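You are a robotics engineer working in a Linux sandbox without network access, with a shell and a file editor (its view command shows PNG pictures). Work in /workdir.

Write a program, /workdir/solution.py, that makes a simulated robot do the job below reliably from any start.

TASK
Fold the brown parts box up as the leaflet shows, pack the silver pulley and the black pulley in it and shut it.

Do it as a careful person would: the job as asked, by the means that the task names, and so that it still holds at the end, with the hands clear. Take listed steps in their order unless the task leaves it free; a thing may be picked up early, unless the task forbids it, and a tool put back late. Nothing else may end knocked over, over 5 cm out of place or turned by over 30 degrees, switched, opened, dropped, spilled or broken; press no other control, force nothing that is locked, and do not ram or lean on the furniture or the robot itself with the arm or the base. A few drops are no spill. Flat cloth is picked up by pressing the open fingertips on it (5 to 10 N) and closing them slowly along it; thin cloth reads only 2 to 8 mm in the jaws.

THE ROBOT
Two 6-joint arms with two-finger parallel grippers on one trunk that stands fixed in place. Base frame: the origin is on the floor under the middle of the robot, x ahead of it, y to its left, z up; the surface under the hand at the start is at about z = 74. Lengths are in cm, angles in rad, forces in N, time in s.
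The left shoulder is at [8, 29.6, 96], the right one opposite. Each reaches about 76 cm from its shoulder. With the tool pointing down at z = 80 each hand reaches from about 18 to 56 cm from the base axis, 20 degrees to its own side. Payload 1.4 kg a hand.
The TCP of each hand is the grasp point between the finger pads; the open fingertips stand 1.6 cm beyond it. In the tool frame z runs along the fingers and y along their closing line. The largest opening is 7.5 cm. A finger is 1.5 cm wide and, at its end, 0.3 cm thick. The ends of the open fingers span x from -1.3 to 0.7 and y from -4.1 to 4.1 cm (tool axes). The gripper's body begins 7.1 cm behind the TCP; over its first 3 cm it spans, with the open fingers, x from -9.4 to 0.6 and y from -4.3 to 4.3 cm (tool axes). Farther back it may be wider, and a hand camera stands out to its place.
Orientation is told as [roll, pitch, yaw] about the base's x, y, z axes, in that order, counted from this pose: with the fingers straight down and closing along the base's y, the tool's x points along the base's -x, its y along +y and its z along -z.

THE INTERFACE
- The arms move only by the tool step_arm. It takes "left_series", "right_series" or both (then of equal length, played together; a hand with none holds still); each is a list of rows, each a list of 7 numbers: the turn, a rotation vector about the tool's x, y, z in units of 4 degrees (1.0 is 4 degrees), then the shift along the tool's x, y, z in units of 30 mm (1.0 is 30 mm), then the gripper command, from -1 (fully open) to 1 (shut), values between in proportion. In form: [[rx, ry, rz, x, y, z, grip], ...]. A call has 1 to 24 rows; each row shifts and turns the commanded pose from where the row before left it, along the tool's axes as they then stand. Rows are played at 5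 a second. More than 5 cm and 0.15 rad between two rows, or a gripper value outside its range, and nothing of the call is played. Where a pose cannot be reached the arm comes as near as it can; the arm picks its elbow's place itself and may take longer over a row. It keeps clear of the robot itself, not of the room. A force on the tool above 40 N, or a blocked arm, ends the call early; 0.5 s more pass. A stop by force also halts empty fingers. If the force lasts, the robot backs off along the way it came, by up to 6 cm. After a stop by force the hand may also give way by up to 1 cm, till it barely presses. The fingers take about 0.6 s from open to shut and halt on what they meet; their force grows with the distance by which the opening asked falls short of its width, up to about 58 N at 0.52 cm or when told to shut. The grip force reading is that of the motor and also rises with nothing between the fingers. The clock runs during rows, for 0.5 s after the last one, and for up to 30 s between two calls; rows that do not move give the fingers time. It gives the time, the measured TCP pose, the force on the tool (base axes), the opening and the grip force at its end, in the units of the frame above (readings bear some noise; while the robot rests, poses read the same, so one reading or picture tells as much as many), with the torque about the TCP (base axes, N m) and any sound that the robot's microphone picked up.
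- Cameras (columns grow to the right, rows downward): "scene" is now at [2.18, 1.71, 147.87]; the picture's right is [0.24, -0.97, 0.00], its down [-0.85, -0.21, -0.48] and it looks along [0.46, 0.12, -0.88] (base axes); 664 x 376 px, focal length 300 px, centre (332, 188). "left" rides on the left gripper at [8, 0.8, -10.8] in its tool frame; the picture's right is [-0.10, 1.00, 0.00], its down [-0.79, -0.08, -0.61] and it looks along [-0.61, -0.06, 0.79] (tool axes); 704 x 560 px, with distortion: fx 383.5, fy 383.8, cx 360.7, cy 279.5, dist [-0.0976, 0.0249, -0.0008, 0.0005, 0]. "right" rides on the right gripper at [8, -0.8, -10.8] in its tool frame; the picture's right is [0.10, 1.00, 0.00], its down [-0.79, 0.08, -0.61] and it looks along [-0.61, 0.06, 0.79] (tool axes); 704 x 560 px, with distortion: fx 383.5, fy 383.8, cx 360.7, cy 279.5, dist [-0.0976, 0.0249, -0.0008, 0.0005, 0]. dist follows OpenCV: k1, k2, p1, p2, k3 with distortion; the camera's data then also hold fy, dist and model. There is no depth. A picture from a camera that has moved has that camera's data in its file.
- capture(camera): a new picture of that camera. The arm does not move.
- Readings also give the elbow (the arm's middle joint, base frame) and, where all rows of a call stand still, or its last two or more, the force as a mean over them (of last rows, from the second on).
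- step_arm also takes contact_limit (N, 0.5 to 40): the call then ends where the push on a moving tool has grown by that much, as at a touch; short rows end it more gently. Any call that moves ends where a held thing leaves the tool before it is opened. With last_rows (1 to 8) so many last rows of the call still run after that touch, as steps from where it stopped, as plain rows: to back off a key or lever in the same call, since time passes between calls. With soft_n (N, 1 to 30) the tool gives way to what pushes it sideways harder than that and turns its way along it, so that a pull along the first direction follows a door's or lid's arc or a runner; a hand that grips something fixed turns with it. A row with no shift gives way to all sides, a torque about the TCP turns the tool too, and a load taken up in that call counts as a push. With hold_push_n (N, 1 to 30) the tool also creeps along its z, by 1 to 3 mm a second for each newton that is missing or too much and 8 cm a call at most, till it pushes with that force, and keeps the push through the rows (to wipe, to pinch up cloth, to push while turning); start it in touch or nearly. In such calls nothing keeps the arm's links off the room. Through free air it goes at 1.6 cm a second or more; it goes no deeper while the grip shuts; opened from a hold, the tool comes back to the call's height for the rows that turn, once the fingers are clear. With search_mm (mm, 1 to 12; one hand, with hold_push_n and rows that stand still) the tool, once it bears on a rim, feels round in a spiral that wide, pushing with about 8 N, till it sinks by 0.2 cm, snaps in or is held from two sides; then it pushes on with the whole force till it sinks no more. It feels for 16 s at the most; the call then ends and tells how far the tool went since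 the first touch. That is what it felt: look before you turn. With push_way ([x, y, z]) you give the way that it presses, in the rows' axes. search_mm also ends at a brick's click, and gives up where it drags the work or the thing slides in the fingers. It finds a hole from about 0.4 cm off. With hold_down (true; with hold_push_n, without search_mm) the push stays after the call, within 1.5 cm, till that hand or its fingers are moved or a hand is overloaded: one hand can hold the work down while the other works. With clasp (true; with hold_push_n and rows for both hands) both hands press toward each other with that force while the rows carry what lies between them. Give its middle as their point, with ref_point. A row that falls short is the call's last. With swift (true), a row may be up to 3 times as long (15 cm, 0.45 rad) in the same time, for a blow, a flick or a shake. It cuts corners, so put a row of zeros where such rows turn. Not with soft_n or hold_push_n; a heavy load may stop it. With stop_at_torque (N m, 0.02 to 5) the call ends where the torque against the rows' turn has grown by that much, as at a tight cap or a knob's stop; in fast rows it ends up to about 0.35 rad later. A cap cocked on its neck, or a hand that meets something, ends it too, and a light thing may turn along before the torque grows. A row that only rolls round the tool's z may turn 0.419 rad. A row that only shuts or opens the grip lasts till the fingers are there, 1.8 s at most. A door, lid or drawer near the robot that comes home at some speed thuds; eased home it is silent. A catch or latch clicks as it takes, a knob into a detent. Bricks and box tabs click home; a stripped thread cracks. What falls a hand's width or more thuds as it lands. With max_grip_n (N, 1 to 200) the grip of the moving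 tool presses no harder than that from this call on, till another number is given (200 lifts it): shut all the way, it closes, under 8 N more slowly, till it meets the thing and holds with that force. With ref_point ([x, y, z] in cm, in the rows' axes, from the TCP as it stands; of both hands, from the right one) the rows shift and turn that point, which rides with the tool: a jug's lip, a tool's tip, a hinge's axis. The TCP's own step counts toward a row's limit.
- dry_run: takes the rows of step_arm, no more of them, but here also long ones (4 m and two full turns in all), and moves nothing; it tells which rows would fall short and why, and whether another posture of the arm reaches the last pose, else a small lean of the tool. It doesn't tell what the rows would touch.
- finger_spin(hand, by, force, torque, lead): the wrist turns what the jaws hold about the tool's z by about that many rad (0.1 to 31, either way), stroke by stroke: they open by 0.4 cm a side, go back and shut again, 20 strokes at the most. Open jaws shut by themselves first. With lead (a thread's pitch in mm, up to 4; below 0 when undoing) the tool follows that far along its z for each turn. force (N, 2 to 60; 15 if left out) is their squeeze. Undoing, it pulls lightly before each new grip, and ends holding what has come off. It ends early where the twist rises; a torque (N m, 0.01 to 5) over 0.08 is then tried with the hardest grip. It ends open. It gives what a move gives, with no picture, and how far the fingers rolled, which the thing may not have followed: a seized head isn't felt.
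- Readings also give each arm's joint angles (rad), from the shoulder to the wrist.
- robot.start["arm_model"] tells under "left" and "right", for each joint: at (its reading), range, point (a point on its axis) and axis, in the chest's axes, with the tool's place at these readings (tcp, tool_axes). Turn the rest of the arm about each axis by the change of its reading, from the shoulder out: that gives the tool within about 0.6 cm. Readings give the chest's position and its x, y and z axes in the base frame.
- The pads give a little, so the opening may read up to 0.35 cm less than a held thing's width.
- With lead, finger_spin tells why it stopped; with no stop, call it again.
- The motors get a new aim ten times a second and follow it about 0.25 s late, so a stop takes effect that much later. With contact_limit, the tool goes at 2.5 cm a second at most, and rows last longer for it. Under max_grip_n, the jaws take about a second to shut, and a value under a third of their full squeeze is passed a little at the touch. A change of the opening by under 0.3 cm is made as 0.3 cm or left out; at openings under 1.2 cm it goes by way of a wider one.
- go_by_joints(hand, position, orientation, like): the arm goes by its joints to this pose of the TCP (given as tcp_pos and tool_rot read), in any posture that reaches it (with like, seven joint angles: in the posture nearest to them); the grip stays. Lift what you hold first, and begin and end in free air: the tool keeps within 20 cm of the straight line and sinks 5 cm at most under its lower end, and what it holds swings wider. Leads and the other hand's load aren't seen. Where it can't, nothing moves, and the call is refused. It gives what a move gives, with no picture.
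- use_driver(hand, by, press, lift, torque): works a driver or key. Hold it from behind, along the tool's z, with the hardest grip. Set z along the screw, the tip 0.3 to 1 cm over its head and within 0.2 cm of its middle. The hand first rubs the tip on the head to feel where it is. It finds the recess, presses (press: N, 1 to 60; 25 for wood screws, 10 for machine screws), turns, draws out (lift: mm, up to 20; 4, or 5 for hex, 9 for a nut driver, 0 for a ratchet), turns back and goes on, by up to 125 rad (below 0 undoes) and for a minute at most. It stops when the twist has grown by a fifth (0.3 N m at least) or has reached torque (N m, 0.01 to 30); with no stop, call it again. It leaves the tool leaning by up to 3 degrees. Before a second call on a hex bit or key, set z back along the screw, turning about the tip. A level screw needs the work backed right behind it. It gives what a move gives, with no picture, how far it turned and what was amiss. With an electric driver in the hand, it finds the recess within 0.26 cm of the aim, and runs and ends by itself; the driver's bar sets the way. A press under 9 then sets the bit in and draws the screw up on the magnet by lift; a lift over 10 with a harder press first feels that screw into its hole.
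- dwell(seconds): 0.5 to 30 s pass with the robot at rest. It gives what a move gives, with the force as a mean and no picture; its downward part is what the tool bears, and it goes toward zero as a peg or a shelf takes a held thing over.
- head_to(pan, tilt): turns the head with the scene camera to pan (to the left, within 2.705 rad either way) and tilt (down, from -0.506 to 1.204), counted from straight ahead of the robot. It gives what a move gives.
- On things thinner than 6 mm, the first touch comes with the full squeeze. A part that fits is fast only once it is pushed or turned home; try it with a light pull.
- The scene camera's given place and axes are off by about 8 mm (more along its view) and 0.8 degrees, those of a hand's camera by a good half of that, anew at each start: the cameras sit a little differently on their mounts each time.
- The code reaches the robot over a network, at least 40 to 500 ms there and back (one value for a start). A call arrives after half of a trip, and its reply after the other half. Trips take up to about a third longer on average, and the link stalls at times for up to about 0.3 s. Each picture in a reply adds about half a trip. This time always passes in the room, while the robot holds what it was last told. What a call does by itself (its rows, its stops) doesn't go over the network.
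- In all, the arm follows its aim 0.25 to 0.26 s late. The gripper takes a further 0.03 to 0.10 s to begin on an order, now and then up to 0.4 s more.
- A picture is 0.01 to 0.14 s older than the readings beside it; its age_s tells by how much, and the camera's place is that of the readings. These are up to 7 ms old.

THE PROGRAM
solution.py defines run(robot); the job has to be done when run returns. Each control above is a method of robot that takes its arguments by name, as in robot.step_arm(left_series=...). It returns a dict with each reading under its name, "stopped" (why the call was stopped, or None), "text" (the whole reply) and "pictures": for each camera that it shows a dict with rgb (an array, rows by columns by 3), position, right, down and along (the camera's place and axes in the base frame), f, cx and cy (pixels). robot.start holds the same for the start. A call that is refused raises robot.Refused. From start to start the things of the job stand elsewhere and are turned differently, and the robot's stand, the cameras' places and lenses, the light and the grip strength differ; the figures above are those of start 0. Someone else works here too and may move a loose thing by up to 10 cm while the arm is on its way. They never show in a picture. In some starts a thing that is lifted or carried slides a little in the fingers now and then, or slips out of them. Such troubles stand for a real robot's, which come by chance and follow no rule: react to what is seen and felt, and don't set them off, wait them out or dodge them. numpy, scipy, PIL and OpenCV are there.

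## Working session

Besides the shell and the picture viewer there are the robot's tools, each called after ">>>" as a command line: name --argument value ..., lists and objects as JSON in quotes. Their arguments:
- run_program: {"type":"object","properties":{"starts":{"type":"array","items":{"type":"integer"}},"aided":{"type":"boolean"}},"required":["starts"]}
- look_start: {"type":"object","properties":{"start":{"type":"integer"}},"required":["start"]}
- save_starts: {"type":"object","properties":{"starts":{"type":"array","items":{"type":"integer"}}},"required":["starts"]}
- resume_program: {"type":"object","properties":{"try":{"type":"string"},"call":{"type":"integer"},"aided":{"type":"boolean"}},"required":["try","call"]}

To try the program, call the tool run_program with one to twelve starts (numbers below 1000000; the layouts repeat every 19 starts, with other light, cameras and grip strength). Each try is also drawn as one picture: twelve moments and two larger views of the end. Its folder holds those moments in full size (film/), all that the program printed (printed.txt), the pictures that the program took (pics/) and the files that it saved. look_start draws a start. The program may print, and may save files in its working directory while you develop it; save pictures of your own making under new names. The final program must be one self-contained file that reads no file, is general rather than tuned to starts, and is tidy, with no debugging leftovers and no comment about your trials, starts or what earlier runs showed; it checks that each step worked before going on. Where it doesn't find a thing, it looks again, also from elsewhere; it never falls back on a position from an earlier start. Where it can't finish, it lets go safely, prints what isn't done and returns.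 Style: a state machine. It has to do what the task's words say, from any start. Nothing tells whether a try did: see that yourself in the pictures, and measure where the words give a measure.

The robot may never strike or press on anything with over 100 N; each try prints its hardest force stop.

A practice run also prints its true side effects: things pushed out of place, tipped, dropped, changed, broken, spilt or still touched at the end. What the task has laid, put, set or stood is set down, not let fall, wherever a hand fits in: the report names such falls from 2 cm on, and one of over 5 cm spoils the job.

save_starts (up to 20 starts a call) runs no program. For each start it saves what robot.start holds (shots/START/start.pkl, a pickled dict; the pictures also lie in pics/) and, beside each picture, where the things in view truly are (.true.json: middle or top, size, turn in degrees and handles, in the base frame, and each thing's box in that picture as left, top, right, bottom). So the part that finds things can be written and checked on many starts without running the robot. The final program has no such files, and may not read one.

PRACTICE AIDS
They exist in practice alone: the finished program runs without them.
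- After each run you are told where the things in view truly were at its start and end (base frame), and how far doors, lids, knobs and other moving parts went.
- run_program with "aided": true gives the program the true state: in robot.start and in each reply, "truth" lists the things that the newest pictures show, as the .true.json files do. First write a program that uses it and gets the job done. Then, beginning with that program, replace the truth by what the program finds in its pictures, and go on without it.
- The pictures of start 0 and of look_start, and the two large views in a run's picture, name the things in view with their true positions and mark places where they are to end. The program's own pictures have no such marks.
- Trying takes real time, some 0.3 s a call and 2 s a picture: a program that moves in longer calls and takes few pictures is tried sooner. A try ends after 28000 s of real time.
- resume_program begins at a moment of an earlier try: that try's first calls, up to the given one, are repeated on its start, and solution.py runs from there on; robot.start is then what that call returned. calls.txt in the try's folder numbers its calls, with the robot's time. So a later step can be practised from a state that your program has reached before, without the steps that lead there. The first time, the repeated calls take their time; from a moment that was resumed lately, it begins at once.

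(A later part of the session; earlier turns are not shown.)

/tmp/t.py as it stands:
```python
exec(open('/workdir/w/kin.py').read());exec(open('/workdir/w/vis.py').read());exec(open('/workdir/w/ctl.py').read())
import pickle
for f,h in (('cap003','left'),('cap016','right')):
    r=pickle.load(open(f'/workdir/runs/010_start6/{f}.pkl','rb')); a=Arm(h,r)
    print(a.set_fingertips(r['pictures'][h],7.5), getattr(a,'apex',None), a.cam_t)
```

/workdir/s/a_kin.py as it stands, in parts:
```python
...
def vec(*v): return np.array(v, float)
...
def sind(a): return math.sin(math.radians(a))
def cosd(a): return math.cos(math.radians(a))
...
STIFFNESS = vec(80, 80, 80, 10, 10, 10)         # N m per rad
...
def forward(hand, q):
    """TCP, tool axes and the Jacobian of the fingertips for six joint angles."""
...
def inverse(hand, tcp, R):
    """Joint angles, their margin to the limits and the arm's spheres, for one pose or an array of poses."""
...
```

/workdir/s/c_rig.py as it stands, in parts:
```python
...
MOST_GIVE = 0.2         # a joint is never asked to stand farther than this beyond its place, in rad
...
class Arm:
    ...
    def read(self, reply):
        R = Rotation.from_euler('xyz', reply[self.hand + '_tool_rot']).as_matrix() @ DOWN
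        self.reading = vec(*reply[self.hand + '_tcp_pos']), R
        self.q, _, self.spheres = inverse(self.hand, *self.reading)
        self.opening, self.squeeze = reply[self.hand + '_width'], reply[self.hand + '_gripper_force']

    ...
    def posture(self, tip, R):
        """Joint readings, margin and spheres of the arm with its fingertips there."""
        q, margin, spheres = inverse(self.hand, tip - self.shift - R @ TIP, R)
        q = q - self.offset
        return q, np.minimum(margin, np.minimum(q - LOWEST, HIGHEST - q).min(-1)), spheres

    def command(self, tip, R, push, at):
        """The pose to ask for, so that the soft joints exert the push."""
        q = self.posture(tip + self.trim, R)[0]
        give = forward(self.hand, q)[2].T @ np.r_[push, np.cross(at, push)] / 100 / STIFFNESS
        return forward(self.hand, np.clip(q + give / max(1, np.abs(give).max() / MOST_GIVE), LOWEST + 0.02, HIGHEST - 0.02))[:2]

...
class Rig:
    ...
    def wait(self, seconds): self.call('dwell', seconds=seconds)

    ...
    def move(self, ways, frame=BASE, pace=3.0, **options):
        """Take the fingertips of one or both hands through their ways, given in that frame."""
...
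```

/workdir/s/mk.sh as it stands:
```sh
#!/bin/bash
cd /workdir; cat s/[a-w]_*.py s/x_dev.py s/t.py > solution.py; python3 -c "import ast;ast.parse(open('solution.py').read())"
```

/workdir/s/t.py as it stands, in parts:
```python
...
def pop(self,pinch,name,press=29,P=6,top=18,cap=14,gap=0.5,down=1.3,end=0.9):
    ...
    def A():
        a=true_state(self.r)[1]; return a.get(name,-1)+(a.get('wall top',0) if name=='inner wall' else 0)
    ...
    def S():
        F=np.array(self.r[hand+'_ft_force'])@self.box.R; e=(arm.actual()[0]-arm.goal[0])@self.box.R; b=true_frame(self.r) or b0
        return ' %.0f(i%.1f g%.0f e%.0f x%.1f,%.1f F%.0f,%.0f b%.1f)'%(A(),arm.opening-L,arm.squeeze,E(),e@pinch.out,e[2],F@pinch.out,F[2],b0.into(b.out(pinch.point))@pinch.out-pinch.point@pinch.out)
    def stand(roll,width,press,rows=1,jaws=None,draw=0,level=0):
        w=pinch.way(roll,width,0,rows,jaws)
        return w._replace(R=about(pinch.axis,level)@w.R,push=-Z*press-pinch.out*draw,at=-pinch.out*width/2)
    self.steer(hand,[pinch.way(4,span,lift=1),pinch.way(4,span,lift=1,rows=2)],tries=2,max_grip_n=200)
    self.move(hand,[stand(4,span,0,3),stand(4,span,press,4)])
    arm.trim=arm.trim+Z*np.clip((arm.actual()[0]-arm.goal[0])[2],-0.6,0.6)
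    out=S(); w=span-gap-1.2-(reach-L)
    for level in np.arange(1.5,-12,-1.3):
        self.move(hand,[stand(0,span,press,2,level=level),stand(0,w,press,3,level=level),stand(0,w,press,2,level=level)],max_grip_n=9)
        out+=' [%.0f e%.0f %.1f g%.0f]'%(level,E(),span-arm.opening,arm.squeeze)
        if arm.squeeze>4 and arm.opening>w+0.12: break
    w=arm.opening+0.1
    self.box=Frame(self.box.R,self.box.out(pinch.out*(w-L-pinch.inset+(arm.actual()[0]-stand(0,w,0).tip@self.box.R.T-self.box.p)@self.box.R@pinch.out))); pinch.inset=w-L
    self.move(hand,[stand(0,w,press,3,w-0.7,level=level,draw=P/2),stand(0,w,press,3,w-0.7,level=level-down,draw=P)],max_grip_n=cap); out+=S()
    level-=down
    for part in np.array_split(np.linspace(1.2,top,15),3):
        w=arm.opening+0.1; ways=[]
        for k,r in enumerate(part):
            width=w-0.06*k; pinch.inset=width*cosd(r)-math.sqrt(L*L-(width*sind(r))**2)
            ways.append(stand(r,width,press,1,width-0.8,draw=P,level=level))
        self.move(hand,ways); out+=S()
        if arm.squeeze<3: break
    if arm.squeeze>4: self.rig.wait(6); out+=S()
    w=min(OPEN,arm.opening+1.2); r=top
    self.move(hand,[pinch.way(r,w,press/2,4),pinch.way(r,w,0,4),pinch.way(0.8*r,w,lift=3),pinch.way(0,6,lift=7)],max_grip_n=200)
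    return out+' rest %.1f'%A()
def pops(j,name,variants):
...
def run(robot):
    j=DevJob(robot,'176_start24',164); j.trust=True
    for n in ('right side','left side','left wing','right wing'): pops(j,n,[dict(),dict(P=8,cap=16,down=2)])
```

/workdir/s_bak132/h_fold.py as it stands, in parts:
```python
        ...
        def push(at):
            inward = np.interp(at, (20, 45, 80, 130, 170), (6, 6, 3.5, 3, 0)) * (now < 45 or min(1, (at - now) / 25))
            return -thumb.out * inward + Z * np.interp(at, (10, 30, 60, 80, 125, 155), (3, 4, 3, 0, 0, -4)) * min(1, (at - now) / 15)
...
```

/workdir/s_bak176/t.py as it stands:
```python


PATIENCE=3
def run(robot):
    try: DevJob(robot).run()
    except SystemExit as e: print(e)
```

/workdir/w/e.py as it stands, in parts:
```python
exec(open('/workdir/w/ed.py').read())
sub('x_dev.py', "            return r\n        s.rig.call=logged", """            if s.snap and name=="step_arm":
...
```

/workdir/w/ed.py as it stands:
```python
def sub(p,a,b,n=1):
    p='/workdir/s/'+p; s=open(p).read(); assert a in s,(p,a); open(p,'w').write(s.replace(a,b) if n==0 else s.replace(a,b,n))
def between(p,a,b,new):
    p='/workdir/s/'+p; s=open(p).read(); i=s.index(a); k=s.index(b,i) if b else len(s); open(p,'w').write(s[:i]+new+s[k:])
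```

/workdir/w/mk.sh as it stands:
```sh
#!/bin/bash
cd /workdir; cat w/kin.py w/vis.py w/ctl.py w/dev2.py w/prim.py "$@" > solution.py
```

>>> resume_program --try "176_start24" --call 164 --aided true

```text
start 24: the program ran to its end; ended at 721 s after 123 calls; force stops 0; side effects: none; picture: runs/190_start24/film.png
truly, at the start (base frame, cm): brown parts box middle [40.6, 9.6, 74.1], turned -15.0 degrees; silver pulley middle [52.7, -13.5, 75.3], turned 71.0 degrees; brown parts box inside top [40.6, 9.7, 74.3], turned -15.0 degrees; black pulley middle [32.7, -10.7, 75.3], turned -24.0 degrees; brown parts box left side middle [29.9, 12.5, 74.1], turned to 0.0 degrees (shut 90.0, open 0.0); brown parts box left back ear middle [32.6, 22.2, 74.1], turned to 0.0 degrees (shut 90.0, open 0.0); brown parts box back wall middle [43.3, 19.3, 74.1], turned to -0.0 degrees (shut 90.0, open 0.0); brown parts box left lid wing middle [36.1, 31.5, 74.1], turned to 0.0 degrees (shut 90.0, open 0.0); brown parts box lid middle [45.8, 28.6, 74.1], turned to 0.0 degrees (shut 90.0, open 0.0); brown parts box left front ear middle [27.2, 2.6, 74.1], turned to 0.0 degrees (shut 90.0, open 0.0); brown parts box front wall middle [37.9, -0.2, 74.1], turned to -0.0 degrees (shut 90.0, open 0.0); brown parts box right side middle [51.3, 6.6, 74.1], turned to 0.0 degrees (shut 90.0, open 0.0); brown parts box right back ear middle [54.0, 16.3, 74.1], turned to 0.0 degrees (shut 90.0, open 0.0); brown parts box wall top middle [37.3, -2.4, 74.1], turned to 0.0 degrees (shut 90.0, open 0.0); brown parts box inner wall middle [36.7, -4.6, 74.1], turned to 0.0 degrees (shut 90.0, open 0.0); brown parts box right lid wing middle [55.7, 26.1, 74.1], turned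 to 0.0 degrees (shut 90.0, open 0.0)
truly, at the end (base frame, cm): brown parts box middle [39.7, 9.6, 74.2], turned -12.0 degrees; silver pulley middle [29.4, -24.0, 75.3], turned 71.0 degrees; brown parts box inside top [39.7, 9.8, 74.3], turned -12.0 degrees; black pulley middle [41.1, -23.9, 75.3], turned -24.0 degrees; brown parts box right lid wing middle [53.9, 27.0, 74.2], turned to 0.1 degrees (shut 90.0, open 0.0); brown parts box lid middle [43.9, 28.9, 74.1], turned to 0.0 degrees (shut 90.0, open 0.0); brown parts box lid flap middle [45.8, 37.8, 74.2], turned to 0.1 degrees (shut 90.0, open 0.0); brown parts box right back ear middle [52.7, 17.1, 74.2], turned to 0.1 degrees (shut 90.0, open 0.0); brown parts box back wall middle [41.8, 19.5, 74.2], turned to -0.0 degrees (shut 90.0, open 0.0); brown parts box left lid wing middle [34.0, 31.3, 74.2], turned to 0.2 degrees (shut 90.0, open 0.0); brown parts box left back ear middle [31.0, 21.8, 74.5], turned to 0.1 degrees (shut 90.0, open 0.0); brown parts box right side middle [50.6, 7.2, 74.2], turned to 1.6 degrees (shut 90.0, open 0.0); brown parts box left side middle [28.9, 11.9, 74.5], turned to 11.5 degrees (shut 90.0, open 0.0); brown parts box right front ear middle [48.4, -2.8, 74.2], turned to 0.0 degrees (shut 90.0, open 0.0); leaflet middle [76.5, 5.1, 87.3], turned -92.0 degrees; brown parts box front wall middle [37.6, -0.3, 74.2], turned to 0.0 degrees (shut 90.0, open 0.0)
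truly, parts that move: brown parts box left side turns from 90 (shut) to 0 (open) degrees: 0 at the start, 0 to 28.2 on the way, 11.5 at the end; brown parts box left back ear turns from 90 (shut) to 0 (open) degrees: 0 at the start, 0 to 0.1 on the way, 0.1 at the end; brown parts box back wall turns from 90 (shut) to 0 (open) degrees: -0 at the start, -0.1 to 0.1 on the way, -0 at the end; brown parts box left lid wing turns from 90 (shut) to 0 (open) degrees: 0 at the start, 0 to 11.4 on the way, 0.2 at the end; brown parts box lid turns from 90 (shut) to 0 (open) degrees: 0 at the start, -0.1 to 0.1 on the way, 0 at the end; brown parts box left front ear turns from 90 (shut) to 0 (open) degrees: 0 at the start, 0 to 0 on the way, 0 at the end; brown parts box front wall turns from 90 (shut) to 0 (open) degrees: -0 at the start, -0 to 0.1 on the way, 0 at the end; brown parts box right side turns from 90 (shut) to 0 (open) degrees: 0 at the start, 0 to 10.1 on the way, 1.6 at the end
```

```bash
cd /workdir; grep -h POP runs/$(ls runs | tail -1 | cut -c1-3)*/log.txt | cut -c1-700
```

```text
POP RS l 0 {}  0(i3.5 g0 e0 x-0.2,-0.2 F-3,28 b0.0) [2 e1 1.6 g0] [0 e0 1.5 g0] [-1 e1 1.7 g1] [-2 e1 0.5 g13] 0(i3.0 g13 e0 x-0.3,-0.8 F0,29 b0.1) 10(i3.0 g10 e-0 x-0.4,-0.6 F9,29 b0.1) 2(i2.2 g0 e-1 x-1.0,-1.0 F6,28 b0.1) rest 1.5
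POP RS l 0 {'P': 8, 'cap': 16, 'down': 2}  2(i3.5 g0 e-0 x-0.1,-0.3 F-2,29 b-0.0) [2 e-0 1.7 g0] [0 e-0 1.6 g1] [-1 e1 0.6 g12] 0(i2.9 g12 e-0 x-0.4,-1.0 F3,29 b0.1) 10(i2.8 g15 e-2 x-0.8,-1.1 F8,29 b0.1) 2(i2.1 g0 e-2 x-1.1,-1.2 F8,27 b0.1) rest 1.6
POP LS l 12 {}  0(i3.5 g0 e1 x0.6,-0.6 F2,25 b0.0) [2 e1 1.6 g0] [0 e2 1.7 g0] [-1 e3 0.5 g13] 0(i2.5 g6 e0 x-0.4,-0.5 F3,27 b-0.0) 6(i2.4 g16 e-2 x-0.8,-0.6 F8,26 b-0.0) 16(i2.3 g11 e-2 x-0.8,-0.6 F9,25 b0.0) 3(i1.4 g0 e-2 x-1.1,-0.6 F6,25 b0.0) rest 3.1
POP LS l 12 {'P': 8, 'cap': 16, 'down': 2}  3(i3.5 g0 e1 x0.8,-0.6 F2,24 b0.0) [2 e2 0.9 g16] 0(i2.4 g14 e-2 x-0.7,-0.4 F5,27 b0.0) 7(i2.4 g12 e-3 x-0.9,-0.5 F8,25 b0.0) 17(i2.3 g15 e-3 x-0.8,-0.4 F8,24 b-0.0) 28(i2.1 g12 e-3 x-0.8,-0.4 F8,27 b-0.0) 28(i2.1 g12 e-3 x-0.8,-0.4 F6,27 b-0.0) rest 11.5
POP LW l 12 {}  0(i3.9 g0 e1 x0.8,-0.6 F3,28 b-0.0) [2 e1 1.8 g0] [0 e2 1.5 g3] [-1 e3 0.8 g12] 0(i2.6 g2 e0 x-0.4,-0.4 F3,28 b-0.2) 6(i2.5 g12 e-2 x-0.9,-0.6 F9,29 b-0.2) 1(i1.6 g0 e-3 x-1.3,-0.6 F7,30 b-0.2) rest 0.9
POP LW l 12 {'P': 8, 'cap': 16, 'down': 2}  1(i3.8 g0 e1 x0.9,-0.6 F-0,29 b0.0) [2 e1 1.8 g0] [0 e2 0.8 g13] 0(i2.5 g0 e-3 x-1.8,-0.2 F1,26 b-1.4) 4(i1.8 g10 e-4 x-2.0,-0.6 F11,29 b-1.5) 11(i1.7 g13 e-5 x-2.3,-0.5 F8,22 b-1.5) 0(i0.7 g0 e-6 x-2.7,-0.6 F6,19 b-1.5) rest 0.2
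POP RW l 0 {}  0(i3.9 g0 e-1 x-0.5,-0.5 F-2,29 b-0.0) [2 e-1 1.5 g0] [0 e-1 1.6 g1] [-1 e0 0.3 g12] 0(i3.6 g12 e-1 x-0.4,-0.9 F2,30 b0.0) 0(i2.6 g0 e-2 x-1.1,-1.0 F3,30 b0.0) rest 0.2
POP RW l 0 {'P': 8, 'cap': 16, 'down': 2}  0(i3.9 g0 e-1 x-0.4,-0.4 F-2,29 b0.0) [2 e-1 1.5 g0] [0 e-1 1.6 g4] [-1 e0 0.5 g12] 0(i3.4 g13 e-1 x-0.6,-1.0 F2,27 b-0.0) 12(i3.3 g15 e-1 x-0.7,-1.1 F10,29 b-0.0) 0(i2.6 g0 e-2 x-1.0,-1.1 F7,27 b-0.0) rest 0.1
```

```bash
cd /workdir; cp s/t.py w/t_scan.py; python3 - <<'E'
exec(open('/workdir/w/ed.py').read())
between('t.py',"    for part in np.array_split(np.linspace(1.2,top,15),3):","    if arm.squeeze>4: self.rig.wait(6)","""    jaws=arm.width
    for r in (2,4,5,5,6,7,7,8,9,10,11,12,14,16):
        width=arm.opening+0.1; pinch.inset=width*cosd(r)-math.sqrt(L*L-(width*sind(r))**2)
        self.move(hand,[stand(r,width,press,3,jaws,draw=P,level=level)]); out+='\\n   r%d %.1f w%.2f'%(r,A(),arm.opening)+S()+str((np.array(self.r[hand+'_ft_force'])@self.box.R@pinch.axis).round(0))
        if arm.squeeze<3: break
""")
sub('t.py',"for n in ('right side','left side','left wing','right wing'): pops(j,n,[dict(),dict(P=8,cap=16,down=2)])","for n in ('right side','right wing'): pops(j,n,[dict(P=8,cap=16,down=2)])")
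E
sh s/mk.sh
```

```text
(no output)
```

>>> resume_program --try "176_start24" --call 164 --aided true

```text
start 24: the program ran to its end; ended at 505 s after 29 calls; force stops 0; side effects: none; picture: runs/191_start24/film.png
truly, at the start (base frame, cm): brown parts box middle [40.6, 9.6, 74.1], turned -15.0 degrees; silver pulley middle [52.7, -13.5, 75.3], turned 71.0 degrees; brown parts box inside top [40.6, 9.7, 74.3], turned -15.0 degrees; black pulley middle [32.7, -10.7, 75.3], turned -24.0 degrees; brown parts box left side middle [29.9, 12.5, 74.1], turned to 0.0 degrees (shut 90.0, open 0.0); brown parts box left back ear middle [32.6, 22.2, 74.1], turned to 0.0 degrees (shut 90.0, open 0.0); brown parts box back wall middle [43.3, 19.3, 74.1], turned to -0.0 degrees (shut 90.0, open 0.0); brown parts box left lid wing middle [36.1, 31.5, 74.1], turned to 0.0 degrees (shut 90.0, open 0.0); brown parts box lid middle [45.8, 28.6, 74.1], turned to 0.0 degrees (shut 90.0, open 0.0); brown parts box left front ear middle [27.2, 2.6, 74.1], turned to 0.0 degrees (shut 90.0, open 0.0); brown parts box front wall middle [37.9, -0.2, 74.1], turned to -0.0 degrees (shut 90.0, open 0.0); brown parts box right side middle [51.3, 6.6, 74.1], turned to 0.0 degrees (shut 90.0, open 0.0); brown parts box right back ear middle [54.0, 16.3, 74.1], turned to 0.0 degrees (shut 90.0, open 0.0); brown parts box wall top middle [37.3, -2.4, 74.1], turned to 0.0 degrees (shut 90.0, open 0.0); brown parts box inner wall middle [36.7, -4.6, 74.1], turned to 0.0 degrees (shut 90.0, open 0.0); brown parts box right lid wing middle [55.7, 26.1, 74.1], turned to 0.0 degrees (shut 90.0, open 0.0)
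truly, at the end (base frame, cm): brown parts box middle [39.3, 9.6, 74.2], turned -10.0 degrees; silver pulley middle [29.4, -24.0, 75.3], turned 71.0 degrees; brown parts box inside top [39.4, 9.8, 74.3], turned -10.0 degrees; black pulley middle [41.1, -23.9, 75.3], turned -24.0 degrees; brown parts box right lid wing middle [52.8, 27.5, 74.2], turned to 0.1 degrees (shut 90.0, open 0.0); brown parts box lid middle [42.8, 29.1, 74.1], turned to 0.0 degrees (shut 90.0, open 0.0); brown parts box lid flap middle [44.4, 38.1, 74.2], turned to 0.1 degrees (shut 90.0, open 0.0); brown parts box right back ear middle [52.0, 17.6, 74.2], turned to 0.2 degrees (shut 90.0, open 0.0); brown parts box back wall middle [41.1, 19.6, 74.2], turned to -0.0 degrees (shut 90.0, open 0.0); brown parts box left lid wing middle [32.8, 31.1, 74.2], turned to 0.1 degrees (shut 90.0, open 0.0); brown parts box left back ear middle [30.2, 21.5, 74.2], turned to 0.0 degrees (shut 90.0, open 0.0); brown parts box right side middle [50.3, 7.7, 74.2], turned to 0.1 degrees (shut 90.0, open 0.0); brown parts box left side middle [28.4, 11.6, 74.2], turned to 0.0 degrees (shut 90.0, open 0.0); brown parts box right front ear middle [48.5, -2.4, 74.2], turned to 0.0 degrees (shut 90.0, open 0.0); brown parts box front wall middle [37.6, -0.3, 74.2], turned to 0.0 degrees (shut 90.0, open 0.0); leaflet middle [76.5, 5.1, 87.3], turned -92.0 degrees
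truly, parts that move: brown parts box left side turns from 90 (shut) to 0 (open) degrees: 0 at the start, 0 to 0 on the way, 0 at the end; brown parts box left back ear turns from 90 (shut) to 0 (open) degrees: 0 at the start, 0 to 0 on the way, 0 at the end; brown parts box back wall turns from 90 (shut) to 0 (open) degrees: -0 at the start, -0 to 0.1 on the way, -0 at the end; brown parts box left lid wing turns from 90 (shut) to 0 (open) degrees: 0 at the start, 0 to 0.1 on the way, 0.1 at the end; brown parts box lid turns from 90 (shut) to 0 (open) degrees: 0 at the start, -0.1 to 0 on the way, 0 at the end; brown parts box left front ear turns from 90 (shut) to 0 (open) degrees: 0 at the start, 0 to 0 on the way, 0 at the end; brown parts box front wall turns from 90 (shut) to 0 (open) degrees: -0 at the start, -0 to -0 on the way, 0 at the end; brown parts box right side turns from 90 (shut) to 0 (open) degrees: 0 at the start, 0 to 4.4 on the way, 0.1 at the end
```

```bash
cd /workdir; grep -h -E "POP|^   r" runs/$(ls runs | tail -1 | cut -c1-3)*/log.txt | cut -c1-700
```

```text
POP RS l 0 {'P': 8, 'cap': 16, 'down': 2}  0(i3.5 g0 e0 x-0.2,-0.2 F-1,28 b0.0) [2 e0 1.6 g0] [0 e0 1.7 g1] [-1 e1 1.5 g4] [-2 e2 0.4 g11] 0(i2.5 g4 e1 x-0.1,-0.7 F0,28 b0.1)
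   r2 1.3 w6.45 1(i2.5 g4 e-0 x-0.4,-0.6 F9,28 b0.1)2.0
   r4 4.4 w6.45 4(i2.5 g3 e-1 x-0.5,-0.6 F10,28 b0.1)1.0 rest 0.1
POP RW l 0 {'P': 8, 'cap': 16, 'down': 2}  0(i3.9 g0 e-1 x-0.5,-0.5 F-1,28 b-0.0) [2 e-2 1.5 g0] [0 e-1 1.4 g5] -0(i2.0 g0 e-1 x-0.8,-0.9 F-1,29 b0.1)
   r2 0.1 w5.11 0(i2.0 g0 e-2 x-1.1,-1.0 F7,29 b0.1)1.0 rest 0.1
```

```bash
cd /workdir; python3 - <<'E'
exec(open('/workdir/w/ed.py').read())
sub('t.py',"if arm.squeeze>4 and arm.opening>w+0.12: break","if arm.squeeze>5 and arm.opening>w+0.45: break")
sub('t.py',"        self.move(hand,[stand(r,width,press,3,jaws,","        if arm.opening<jaws+0.4: jaws=arm.opening-0.9\n        self.move(hand,[stand(r,width,press,3,jaws,")
sub('t.py',"        if arm.squeeze<3: break","        if arm.squeeze<1.5: break")
sub('t.py',"for n in ('right side','right wing'): pops(j,n,[dict(P=8,cap=16,down=2)])","for n in ('right side','right wing','left wing'): pops(j,n,[dict(P=8,cap=16,down=1.3)])")
E
sh s/mk.sh
```

```text
(no output)
```

>>> resume_program --try "176_start24" --call 164 --aided true

```text
start 24: the program ran to its end; ended at 599 s after 75 calls; force stops 0; side effects: none; picture: runs/192_start24/film.png
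truly, at the start (base frame, cm): brown parts box middle [40.6, 9.6, 74.1], turned -15.0 degrees; silver pulley middle [52.7, -13.5, 75.3], turned 71.0 degrees; brown parts box inside top [40.6, 9.7, 74.3], turned -15.0 degrees; black pulley middle [32.7, -10.7, 75.3], turned -24.0 degrees; brown parts box left side middle [29.9, 12.5, 74.1], turned to 0.0 degrees (shut 90.0, open 0.0); brown parts box left back ear middle [32.6, 22.2, 74.1], turned to 0.0 degrees (shut 90.0, open 0.0); brown parts box back wall middle [43.3, 19.3, 74.1], turned to -0.0 degrees (shut 90.0, open 0.0); brown parts box left lid wing middle [36.1, 31.5, 74.1], turned to 0.0 degrees (shut 90.0, open 0.0); brown parts box lid middle [45.8, 28.6, 74.1], turned to 0.0 degrees (shut 90.0, open 0.0); brown parts box left front ear middle [27.2, 2.6, 74.1], turned to 0.0 degrees (shut 90.0, open 0.0); brown parts box front wall middle [37.9, -0.2, 74.1], turned to -0.0 degrees (shut 90.0, open 0.0); brown parts box right side middle [51.3, 6.6, 74.1], turned to 0.0 degrees (shut 90.0, open 0.0); brown parts box right back ear middle [54.0, 16.3, 74.1], turned to 0.0 degrees (shut 90.0, open 0.0); brown parts box wall top middle [37.3, -2.4, 74.1], turned to 0.0 degrees (shut 90.0, open 0.0); brown parts box inner wall middle [36.7, -4.6, 74.1], turned to 0.0 degrees (shut 90.0, open 0.0); brown parts box right lid wing middle [55.7, 26.1, 74.1], turned to 0.0 degrees (shut 90.0, open 0.0)
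truly, at the end (base frame, cm): brown parts box middle [39.0, 9.7, 74.2], turned -10.0 degrees; silver pulley middle [29.4, -24.0, 75.3], turned 71.0 degrees; brown parts box inside top [39.0, 9.8, 74.3], turned -10.0 degrees; black pulley middle [41.1, -23.9, 75.3], turned -24.0 degrees; brown parts box left lid wing middle [32.5, 31.1, 74.2], turned to 0.8 degrees (shut 90.0, open 0.0); brown parts box left back ear middle [29.8, 21.5, 74.2], turned to 0.0 degrees (shut 90.0, open 0.0); brown parts box lid middle [42.4, 29.1, 74.1], turned to 0.1 degrees (shut 90.0, open 0.0); brown parts box back wall middle [40.8, 19.6, 74.2], turned to -0.1 degrees (shut 90.0, open 0.0); brown parts box lid flap middle [44.0, 38.1, 74.2], turned to 0.1 degrees (shut 90.0, open 0.0); brown parts box left side middle [28.1, 11.6, 74.2], turned to 0.0 degrees (shut 90.0, open 0.0); brown parts box right lid wing middle [52.5, 27.6, 74.2], turned to 0.1 degrees (shut 90.0, open 0.0); brown parts box right back ear middle [51.6, 17.6, 74.5], turned to 0.2 degrees (shut 90.0, open 0.0); brown parts box right side middle [49.9, 7.7, 74.5], turned to 10.6 degrees (shut 90.0, open 0.0); brown parts box left front ear middle [26.3, 1.5, 74.2], turned to 0.0 degrees (shut 90.0, open 0.0); brown parts box front wall middle [37.2, -0.3, 74.2], turned to 0.4 degrees (shut 90.0, open 0.0); brown parts box wall top middle [36.8, -2.6, 74.2], turned to -0.0 degrees (shut 90.0, open 0.0)
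truly, parts that move: brown parts box left side turns from 90 (shut) to 0 (open) degrees: 0 at the start, 0 to 0 on the way, 0 at the end; brown parts box left back ear turns from 90 (shut) to 0 (open) degrees: 0 at the start, 0 to 0 on the way, 0 at the end; brown parts box back wall turns from 90 (shut) to 0 (open) degrees: -0 at the start, -0.1 to 0.1 on the way, -0.1 at the end; brown parts box left lid wing turns from 90 (shut) to 0 (open) degrees: 0 at the start, 0 to 15.2 on the way, 0.8 at the end; brown parts box lid turns from 90 (shut) to 0 (open) degrees: 0 at the start, -0.1 to 0.1 on the way, 0.1 at the end; brown parts box left front ear turns from 90 (shut) to 0 (open) degrees: 0 at the start, 0 to 0 on the way, 0 at the end; brown parts box front wall turns from 90 (shut) to 0 (open) degrees: -0 at the start, -0 to 0.4 on the way, 0.4 at the end; brown parts box right side turns from 90 (shut) to 0 (open) degrees: 0 at the start, 0 to 26.4 on the way, 10.6 at the end
```

```bash
cd /workdir; grep -h -E "POP|^   r" runs/$(ls runs | tail -1 | cut -c1-3)*/log.txt | cut -c1-700
```

```text
POP RS l 0 {'P': 8, 'cap': 16, 'down': 1.3}  0(i3.5 g0 e-0 x-0.3,-0.2 F-1,28 b0.0) [2 e0 1.6 g0] [0 e0 1.5 g1] [-1 e1 1.7 g6] [-2 e2 0.4 g12] 0(i3.0 g14 e0 x-0.4,-0.8 F1,28 b0.1)
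   r2 2.5 w6.92 2(i3.0 g14 e-0 x-0.4,-0.6 F8,28 b0.1)2.0
   r4 5.7 w6.90 6(i3.0 g13 e-1 x-0.5,-0.7 F9,28 b0.1)2.0
   r5 7.5 w6.89 8(i3.0 g12 e-1 x-0.5,-0.7 F11,29 b0.1)2.0
   r5 7.6 w6.89 8(i3.0 g12 e-1 x-0.6,-0.8 F8,28 b0.0)0.0
   r6 9.8 w6.86 10(i2.9 g16 e-1 x-0.7,-1.0 F6,27 b0.0)1.0
   r7 11.1 w6.86 11(i2.9 g16 e-1 x-0.7,-0.8 F10,28 b0.0)2.0
   r7 11.1 w6.86 11(i2.9 g16 e-1 x-0.8,-1.0 F8,28 b0.0)2.0
   r8 12.6 w6.84 13(i2.9 g15 e-1 x-0.8,-1.0 F9,27 b0.0)0.0
   r9 14.6 w6.83 15(i2.9 g14 e-1 x-0.8,-0.9 F10,28 b-0.0)2.0
   r10 16.0 w6.81 16(i2.9 g13 e-2 x-0.8,-1.0 F9,28 b-0.1)1.0
   r11 17.1 w6.80 17(i2.9 g12 e-2 x-0.8,-1.1 F9,28 b-0.1)2.0
   r12 19.0 w6.77 19(i2.8 g17 e-2 x-0.8,-1.0 F8,27 b-0.1)1.0
   r14 22.8 w6.72 23(i2.8 g13 e-2 x-0.9,-1.1 F8,29 b-0.1)-1.0
   r16 26.4 w6.66 26(i2.7 g16 e-1 x-0.9,-1.1 F7,27 b-0.1)1.0 26(i2.7 g15 e-2 x-0.9,-1.1 F7,27 b-0.2) rest 10.6
POP RW l 0 {'P': 8, 'cap': 16, 'down': 1.3}  0(i3.9 g0 e-0 x-0.2,-0.3 F-2,27 b0.0) [2 e-1 1.6 g0] [0 e-1 1.8 g0] [-1 e1 0.6 g12] 0(i3.3 g12 e-1 x-0.6,-0.8 F8,26 b0.0)
   r2 4.5 w6.42 4(i3.3 g17 e-1 x-0.7,-0.9 F9,28 b0.0)2.0
   r4 8.0 w6.40 8(i3.3 g15 e-1 x-0.6,-0.9 F9,27 b0.0)1.0
   r5 10.6 w6.38 11(i3.2 g14 e-1 x-0.7,-0.9 F11,27 b0.0)1.0
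   r5 10.6 w6.38 11(i3.2 g14 e-1 x-0.7,-0.9 F9,28 b0.0)2.0
   r6 12.2 w6.37 12(i3.2 g14 e-2 x-0.7,-1.0 F9,28 b0.0)1.0
   r7 0.1 w6.04 0(i2.9 g0 e-2 x-0.9,-1.0 F9,28 b0.0)1.0 rest 0.1
POP LW l 0 {'P': 8, 'cap': 16, 'down': 1.3}  0(i3.9 g0 e2 x0.7,-0.2 F0,26 b-0.0) [2 e2 1.7 g0] [0 e2 1.6 g0] [-1 e3 1.3 g5] [-2 e3 0.7 g12] 0(i2.7 g1 e1 x-0.6,-0.2 F3,26 b-0.1)
   r2 0.4 w5.15 0(i2.0 g16 e-1 x-0.6,-0.3 F8,25 b-0.1)-1.0
   r4 2.8 w5.15 3(i2.0 g15 e-2 x-1.0,-0.4 F9,25 b-0.1)-0.0
   r5 4.0 w5.15 4(i2.0 g15 e-2 x-1.0,-0.4 F10,24 b-0.1)-2.0
   r5 4.0 w5.13 4(i2.0 g15 e-2 x-1.0,-0.4 F9,24 b-0.1)-2.0
   r6 5.4 w5.13 5(i2.0 g14 e-2 x-1.0,-0.4 F9,25 b-0.1)-0.0
   r7 7.4 w5.13 7(i2.0 g13 e-2 x-1.0,-0.4 F8,24 b-0.1)-1.0
   r7 7.4 w5.12 7(i2.0 g14 e-2 x-1.0,-0.4 F9,25 b-0.1)-2.0
   r8 9.3 w5.11 9(i2.0 g14 e-2 x-1.0,-0.4 F10,25 b-0.1)-1.0
   r9 11.0 w5.11 11(i2.0 g12 e-2 x-0.9,-0.4 F10,23 b-0.1)-2.0
   r10 12.5 w5.10 12(i2.0 g12 e-2 x-1.0,-0.3 F9,21 b-0.1)-2.0
   r11 14.0 w5.10 14(i2.0 g12 e-2 x-1.0,-0.3 F8,22 b-0.1)-1.0
   r12 15.2 w5.07 15(i1.9 g10 e-2 x-1.0,-0.3 F7,21 b-0.1)-1.0
   r14 0.8 w4.08 1(i0.9 g0 e-3 x-1.4,-0.4 F6,17 b-0.1)-2.0 rest 0.8
```

```bash
cd /workdir; python3 - <<'E'
exec(open('/workdir/w/ed.py').read())
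sub('c_rig.py','''    def command(self, tip, R, push, at):
        """The pose to ask for, so that the soft joints exert the push."""
        q = self.posture(tip + self.trim, R)[0]
        give = forward(self.hand, q)[2].T @ np.r_[push, np.cross(at, push)] / 100 / STIFFNESS
''','''    def give(self, q, push, at):
        """How far the soft joints yield under a push."""
        return forward(self.hand, q)[2].T @ np.r_[push, np.cross(at, push)] / 100 / STIFFNESS

    def command(self, tip, R, push, at):
        """The pose to ask for, so that the joints exert the push."""
        q = self.posture(tip + self.trim, R)[0]
        give = self.give(q, push, at)
''')
sub('c_rig.py',"        self.opening, self.squeeze = reply[self.hand + '_width'], reply[self.hand + '_gripper_force']","        self.opening, self.squeeze, self.force = reply[self.hand + '_width'], reply[self.hand + '_gripper_force'], vec(*reply[self.hand + '_ft_force'])")
between('t.py',"    jaws=arm.width\n","    if arm.squeeze>4: self.rig.wait(6)","""    press=hard
    for r in (1,3.5,5.5,7.5,10,13,16):
        width=arm.opening+0.1; pinch.inset=width*cosd(r)-math.sqrt(L*L-(width*sind(r))**2)
        jaws=min(arm.width,arm.opening-0.45)
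        for draw in range(P,-1,-1):
            way=stand(r,width,press,3,jaws,draw=draw,level=level)
            if np.abs(arm.give(arm.q,self.box.R@way.push,self.box.R@way.at)).max()<MOST_GIVE: break
        self.move(hand,[way],max_grip_n=cap2); out+='\\n   r%d d%d w%.2f'%(r,draw,arm.opening)+S()
        arm.trim=arm.trim-Z*np.clip((hard-arm.force[2])/30,-0.2,0.2)
        if arm.squeeze<1.5: break
""")
sub('t.py',"end=0.9","hard=32,cap2=200")
sub('t.py',"for n in ('right side','right wing','left wing'): pops(j,n,[dict(P=8,cap=16,down=1.3)])","for n in ('right side','left side','right wing','left wing'): pops(j,n,[dict(P=8,cap=14,down=0.7),dict(P=8,cap=14,down=1.3,cap2=21)])")
E
sh s/mk.sh
```

```text
(no output)
```

>>> resume_program --try "176_start24" --call 164 --aided true

```text
start 24: the program ran to its end; ended at 744 s after 135 calls; force stops 0; side effects: none; picture: runs/193_start24/film.png
truly, at the start (base frame, cm): brown parts box middle [40.6, 9.6, 74.1], turned -15.0 degrees; silver pulley middle [52.7, -13.5, 75.3], turned 71.0 degrees; brown parts box inside top [40.6, 9.7, 74.3], turned -15.0 degrees; black pulley middle [32.7, -10.7, 75.3], turned -24.0 degrees; brown parts box left side middle [29.9, 12.5, 74.1], turned to 0.0 degrees (shut 90.0, open 0.0); brown parts box left back ear middle [32.6, 22.2, 74.1], turned to 0.0 degrees (shut 90.0, open 0.0); brown parts box back wall middle [43.3, 19.3, 74.1], turned to -0.0 degrees (shut 90.0, open 0.0); brown parts box left lid wing middle [36.1, 31.5, 74.1], turned to 0.0 degrees (shut 90.0, open 0.0); brown parts box lid middle [45.8, 28.6, 74.1], turned to 0.0 degrees (shut 90.0, open 0.0); brown parts box left front ear middle [27.2, 2.6, 74.1], turned to 0.0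 degrees (shut 90.0, open 0.0); brown parts box front wall middle [37.9, -0.2, 74.1], turned to -0.0 degrees (shut 90.0, open 0.0); brown parts box right side middle [51.3, 6.6, 74.1], turned to 0.0 degrees (shut 90.0, open 0.0); brown parts box right back ear middle [54.0, 16.3, 74.1], turned to 0.0 degrees (shut 90.0, open 0.0); brown parts box wall top middle [37.3, -2.4, 74.1], turned to 0.0 degrees (shut 90.0, open 0.0); brown parts box inner wall middle [36.7, -4.6, 74.1], turned to 0.0 degrees (shut 90.0, open 0.0); brown parts box right lid wing middle [55.7, 26.1, 74.1], turned to 0.0 degrees (shut 90.0, open 0.0)
truly, at the end (base frame, cm): brown parts box middle [38.5, 9.8, 74.2], turned -9.0 degrees; silver pulley middle [29.4, -24.0, 75.3], turned 71.0 degrees; brown parts box inside top [38.6, 10.0, 74.3], turned -9.0 degrees; black pulley middle [41.1, -23.9, 75.3], turned -24.0 degrees; brown parts box left lid wing middle [31.6, 31.1, 74.3], turned to 6.5 degrees (shut 90.0, open 0.0); brown parts box left back ear middle [29.2, 21.4, 74.5], turned to 0.1 degrees (shut 90.0, open 0.0); brown parts box lid middle [41.6, 29.3, 74.1], turned to 0.1 degrees (shut 90.0, open 0.0); brown parts box back wall middle [40.1, 19.8, 74.2], turned to -0.1 degrees (shut 90.0, open 0.0); brown parts box lid flap middle [43.0, 38.3, 74.2], turned to 0.1 degrees (shut 90.0, open 0.0); brown parts box left side middle [27.6, 11.5, 74.5], turned to 9.8 degrees (shut 90.0, open 0.0); brown parts box right lid wing middle [51.7, 27.9, 74.2], turned to 1.0 degrees (shut 90.0, open 0.0); brown parts box right back ear middle [51.0, 18.0, 74.2], turned to 0.1 degrees (shut 90.0, open 0.0); brown parts box right side middle [49.5, 8.1, 74.2], turned to 0.8 degrees (shut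 90.0, open 0.0); brown parts box left front ear middle [26.0, 1.4, 74.5], turned to 0.0 degrees (shut 90.0, open 0.0); brown parts box front wall middle [36.9, -0.2, 74.2], turned to 0.1 degrees (shut 90.0, open 0.0); brown parts box wall top middle [36.6, -2.5, 74.2], turned to -0.0 degrees (shut 90.0, open 0.0)
truly, parts that move: brown parts box left side turns from 90 (shut) to 0 (open) degrees: 0 at the start, 0 to 25.6 on the way, 9.8 at the end; brown parts box left back ear turns from 90 (shut) to 0 (open) degrees: 0 at the start, 0 to 0.1 on the way, 0.1 at the end; brown parts box back wall turns from 90 (shut) to 0 (open) degrees: -0 at the start, -0.1 to 0.1 on the way, -0.1 at the end; brown parts box left lid wing turns from 90 (shut) to 0 (open) degrees: 0 at the start, 0 to 22.1 on the way, 6.5 at the end; brown parts box lid turns from 90 (shut) to 0 (open) degrees: 0 at the start, -0.1 to 0.1 on the way, 0.1 at the end; brown parts box left front ear turns from 90 (shut) to 0 (open) degrees: 0 at the start, 0 to 0 on the way, 0 at the end; brown parts box front wall turns from 90 (shut) to 0 (open) degrees: -0 at the start, -0 to 0.1 on the way, 0.1 at the end; brown parts box right side turns from 90 (shut) to 0 (open) degrees: 0 at the start, 0 to 4.4 on the way, 0.8 at the end
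```

```bash
cd /workdir; grep -h -E "POP|^   r" runs/$(ls runs | tail -1 | cut -c1-3)*/log.txt | cut -c1-700
```

```text
POP RS l 0 {'P': 8, 'cap': 14, 'down': 0.7}  0(i3.5 g0 e-0 x-0.5,-0.3 F1,29 b0.0) [2 e-0 1.5 g0] [0 e0 1.7 g1] [-1 e1 1.5 g4] [-2 e1 0.4 g10] 0(i3.1 g10 e0 x-0.5,-0.9 F2,28 b0.1)
   r1 d8 w6.60 1(i2.7 g9 e-0 x-0.5,-1.0 F9,30 b-0.1)
   r3 d8 w6.58 4(i2.7 g22 e-1 x-0.9,-1.0 F6,31 b-0.1)
   r5 d8 w6.16 1(i2.2 g0 e0 x0.0,-0.1 F4,3 b-0.3) rest 0.9
POP RS {'P': 8, 'cap': 14, 'down': 1.3, 'cap2': 21} the move was cut short (out of reach)
POP LS l 0 {'P': 8, 'cap': 14, 'down': 0.7}  0(i3.4 g0 e1 x0.6,-0.4 F2,28 b-0.0) [2 e1 1.8 g0] [0 e2 1.6 g0] [-1 e3 0.4 g12] 0(i3.0 g12 e-1 x-0.9,-0.3 F4,31 b-0.0)
   r1 d8 w6.81 0(i2.9 g20 e-1 x-0.6,-0.6 F9,33 b-0.0)
   r3 d8 w6.80 4(i2.9 g20 e-2 x-0.7,-0.6 F10,31 b-0.0)
   r5 d8 w6.79 6(i2.9 g19 e-2 x-0.7,-0.6 F11,31 b-0.1)
   r7 d8 w6.76 11(i2.8 g18 e-2 x-0.8,-0.6 F11,33 b-0.1)
   r10 d8 w6.72 15(i2.8 g15 e-2 x-0.9,-0.5 F10,30 b-0.1)
   r13 d8 w6.66 21(i2.7 g20 e-2 x-1.0,-0.3 F10,29 b-0.2)
   r16 d6 w6.59 26(i2.7 g16 e-2 x-0.9,-0.3 F7,29 b-0.2) 26(i2.7 g15 e-2 x-1.0,-0.3 F6,30 b-0.3) rest 9.8
POP RW l 0 {'P': 8, 'cap': 14, 'down': 0.7}  0(i3.9 g0 e-1 x-0.3,-0.4 F-1,29 b0.0) [2 e-2 1.9 g0] [0 e-1 1.5 g4] [-1 e-0 0.6 g12] 0(i3.3 g12 e-2 x-0.7,-0.9 F4,29 b-0.1)
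   r1 d8 w6.12 3(i3.0 g17 e-2 x-0.6,-0.9 F9,32 b-0.1)
   r3 d8 w5.81 1(i2.7 g0 e-1 x-0.2,-0.1 F4,4 b-0.7) rest 1.0
POP RW {'P': 8, 'cap': 14, 'down': 1.3, 'cap2': 21} the move was cut short (out of reach)
POP LW l 0 {'P': 8, 'cap': 14, 'down': 0.7}  0(i3.8 g0 e1 x0.9,-0.4 F1,26 b-0.0) [2 e1 1.7 g0] [0 e1 1.6 g4] [-1 e2 0.7 g12] 0(i2.8 g2 e-1 x-0.6,-0.3 F4,31 b-0.1)
   r1 d8 w5.76 0(i2.6 g18 e-1 x-0.7,-0.5 F6,31 b-0.1)
   r3 d8 w5.75 2(i2.6 g17 e-3 x-0.6,-0.7 F11,32 b-0.1)
   r5 d8 w5.75 6(i2.6 g16 e-2 x-0.7,-0.7 F12,34 b-0.1)
   r7 d8 w5.72 11(i2.6 g15 e-3 x-0.9,-0.4 F9,29 b-0.1)
   r10 d8 w5.68 16(i2.5 g21 e-3 x-0.9,-0.4 F9,27 b-0.1)
   r13 d6 w5.62 22(i2.5 g18 e-2 x-0.8,-0.4 F8,29 b-0.1)
   r16 d5 w5.21 6(i2.1 g0 e-3 x-0.9,-0.4 F6,29 b-0.1) rest 5.9
POP LW l 0 {'P': 8, 'cap': 14, 'down': 1.3, 'cap2': 21}  6(i3.9 g0 e1 x0.8,-0.3 F1,26 b-0.0) [2 e2 0.7 g12] 1(i3.2 g12 e-2 x-0.7,-0.2 F6,29 b-0.0)
   r1 d8 w6.37 1(i3.2 g22 e-2 x-0.5,-0.5 F11,29 b-0.0)
   r3 d8 w6.34 7(i3.2 g21 e-2 x-0.5,-0.5 F10,30 b-0.0)
   r5 d8 w6.31 11(i3.2 g19 e-2 x-0.6,-0.4 F12,30 b-0.0)
   r7 d8 w6.28 16(i3.1 g18 e-2 x-0.7,-0.3 F10,30 b-0.0)
   r10 d7 w6.21 22(i3.1 g21 e-2 x-0.7,-0.2 F7,27 b-0.0)
   r13 d5 w5.76 6(i2.6 g0 e-2 x-0.8,-0.3 F6,29 b0.0) rest 6.5
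```

```bash
cd /workdir; grep -E "NOTE|force|pinch|worth" runs/193*/log.txt | cut -c1-260; cat s/k_states.py
```

```text
164 worth the right side 0.22 
164 pinch right side left [9.15 4.   0.3 ] 0.0 
181 worth the right side 0.22 
181 pinch right side left [9.15 4.   0.3 ] 0.0 
   NOTE 199 left hand out of reach, approached as far as the arm can: row 1 (row 1: the arm can't take that pose from this posture; short by 0.9 cm and 0.017 rad)
203 worth the left side 0.14 
203 pinch left side left [-9.15  4.    0.3 ] 0.0 
   force 217 left [-10.   2.  33.] [  8.  -1. -32.]
224 worth the right wing 0.22 
224 pinch right wing left [ 8.68 23.3   0.3 ] 0.0 
240 worth the right wing 0.22 
240 pinch right wing left [ 8.68 23.3   0.3 ] 0.0 
   NOTE 258 left hand out of reach, approached as far as the arm can: row 2 (row 2: the arm can't take that pose from this posture; short by 0.9 cm and 0.017 rad)
262 worth the left wing 0.14 
262 pinch left wing left [-8.68 18.3   0.3 ] 0.0 
   force 275 left [-12.   0.  34.] [  8.  -1. -32.]
282 worth the left wing 0.15 
282 pinch left wing left [-8.68 18.3   0.3 ] 0.0 
    # ---- the states

    def learn_hands(self):
        self.calibrate_scene()
        for hand in SIGN:
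            self.calibrate(hand, 9)

    def centre(self):
        self.home = self.best_place(8)
        self.note('home', self.home.p, self.home.yaw, self.rig.bench.leaflet.p, self.rig.bench.leaflet.yaw)
        self.slide_to(self.home)
        self.calibrate_scene()
        for hand in SIGN:
            self.calibrate(hand, 4)

    def raise_sides(self):
        for name in ('right side', 'left side'):
            self.crease(name, 85, 155)

    def fold_ears(self):
        for name in EARS:
            self.repeat(lambda: self.fold_ear(name), lambda: self.angles[name] > 76, f'the {name} does not stay in')
            self.mark(name)

    def bend_hem(self):
        self.crease('inner wall', 38, 118)
        self.repeat(self.crease_top, lambda: self.angle('inner wall') > 70, 'the wall top does not stay bent')

    def close_front(self):
        self.repeat(self.swing_front, lambda: self.angles['front wall'] > 19, 'the front wall does not stay up')
        self.mark('swung')
        self.repeat(self.lock, lambda: self.angles['front wall'] > 82, 'the front wall does not lock')

    def fold_lid_panels(self):
        self.crease('flap', 48, 105)
        for name in ('left wing', 'right wing'):
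            self.crease(name, 84, 165)
            self.bend(name, 165)

    def stand_back_wall(self):
        if self.lid_is_flat():
            self.home = self.best_place(3)
            self.slide_to(self.home)
        self.repeat(self.raise_back, lambda: self.swing() > 18, 'the back wall does not stay up')

    def shut(self):
        self.repeat(self.close_lid, lambda: self.swing() > 168, 'the lid does not stay shut')

    def repeat(self, step, done, trouble):
        for _ in range(3):
            if not done():
                step()
        if not done():
            raise Setback(trouble)

    def withdraw(self):
        """Set down what is held, and draw both hands back from whatever they touch."""
        with suppress(Setback):
            if self.load:
                self.check_load()
                tip, R = self.arms[self.load].actual()
                self.set_down(Way(self.box.into(vec(*tip[:2], TABLE + grip_offset(R)[2])), self.box.R.T @ R))
        self.load = None
        for hand in sorted(SIGN, key=lambda hand: self.arms[hand].width == OPEN):
            if self.arms[hand].actual()[0][2] < TABLE + 22:
                with suppress(Setback):
                    self.rig.retreat(hand)
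        self.rig.rest()

    def take_stock(self, state, panels):
        if self.rig.bench:
            self.sense(None, LID_CREASES if state in ('raise the back wall', 'shut the lid') else [])
        for name in panels:
            self.inspect(name)

    def run(self, state='survey'):
        setbacks = 0
        while state and setbacks <= PATIENCE:
            step, panels, after = STATES[state]
            try:
                if setbacks:
                    self.withdraw()
                    self.take_stock(state, panels)
                step(self)
                state, setbacks = after, 0
                self.mark(f'> {state}')
            except Setback as setback:
                print(f'{state}: {setback}')
                setbacks += 1
                self.mark('setback')
        with suppress(Setback):
            self.withdraw()
        print('not done: ' + ', '.join(list(STATES)[list(STATES).index(state):]) if state else 'the pulleys are packed and the box is shut')


SIDES = ['left side', 'right side']
LID_CREASES = [('back wall', 0, 95), ('lid', -10, 95)]
LID_PANELS = ['flap', 'left wing', 'right wing']
# name: what is done, the panels that are looked at anew after a setback, the next state
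STATES = {
    'survey': (Job.survey, [], 'learn the hands'),
    'learn the hands': (Job.learn_hands, [], 'clear the pulleys away'),
    'clear the pulleys away': (Job.clear_away, [], 'centre the blank'),
    'centre the blank': (Job.centre, [], 'raise the sides'),
    'raise the sides': (Job.raise_sides, SIDES, 'fold the ears'),
    'fold the ears': (Job.fold_ears, SIDES, 'bend the hem'),
    'bend the hem': (Job.bend_hem, ['inner wall'], 'close the front'),
    'close the front': (Job.close_front, ['front wall'], 'fold the flap and wings'),
    'fold the flap and wings': (Job.fold_lid_panels, LID_PANELS, 'raise the back wall'),
    'raise the back wall': (Job.stand_back_wall, [], 'pack the pulleys'),
    'pack the pulleys': (Job.pack, [], 'shut the lid'),
    'shut the lid': (Job.shut, [], None),
}
```

```bash
cd /workdir; sed -n '172,181p;232,240p' runs/193*/calls.txt | cut -c1-420; python3 - <<'E'
import pickle,glob
E
```

```text
172 461.6 s step_arm
173 463.9 s step_arm
174 466.3 s step_arm
175 468.5 s step_arm
176 470.0 s step_arm
177 471.6 s step_arm
178 473.7 s step_arm
179 478.3 s step_arm
180 478.8 s capture
181 479.5 s capture
232 602.1 s step_arm
233 604.5 s step_arm
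234 607.5 s step_arm
235 609.6 s step_arm
236 611.2 s step_arm
237 613.4 s step_arm
238 617.8 s step_arm
239 618.2 s capture
240 619.1 s capture
```

```bash
cd /workdir; python3 - <<'E'
exec(open('/workdir/w/ed.py').read())
sub('t.py',"        arm.trim=arm.trim-Z*np.clip((hard","        out+=str(arm.q.round(2))+str((inverse(hand,*arm.aim)[0]-arm.q).round(2))\n        if arm.force[2]<15: out+=self.r['text'].replace('\\n',' | ')[:900]\n        arm.trim=arm.trim-Z*np.clip((hard")
sub('t.py',"for n in ('right side','left side','right wing','left wing'): pops(j,n,[dict(P=8,cap=14,down=0.7),dict(P=8,cap=14,down=1.3,cap2=21)])","for n in ('right side','right wing'): pops(j,n,[dict(P=8,cap=14,down=0.7,cap2=20)])")
E
sh s/mk.sh; grep -n "LOWEST\|HIGHEST" s/a_kin.py | head -3
```

```text
62:LOWEST = vec(-2.583, -1.536, 0.035, -1.536, 0.035, -2.059)
63:HIGHEST = vec(3.019, 2.059, 3.054, 1.536, 3.107, 2.059)
110:    margin = np.minimum(np.minimum(q - LOWEST, HIGHEST - q).min(-1), (UPPER_ARM + FOREARM - span) / 10)
```

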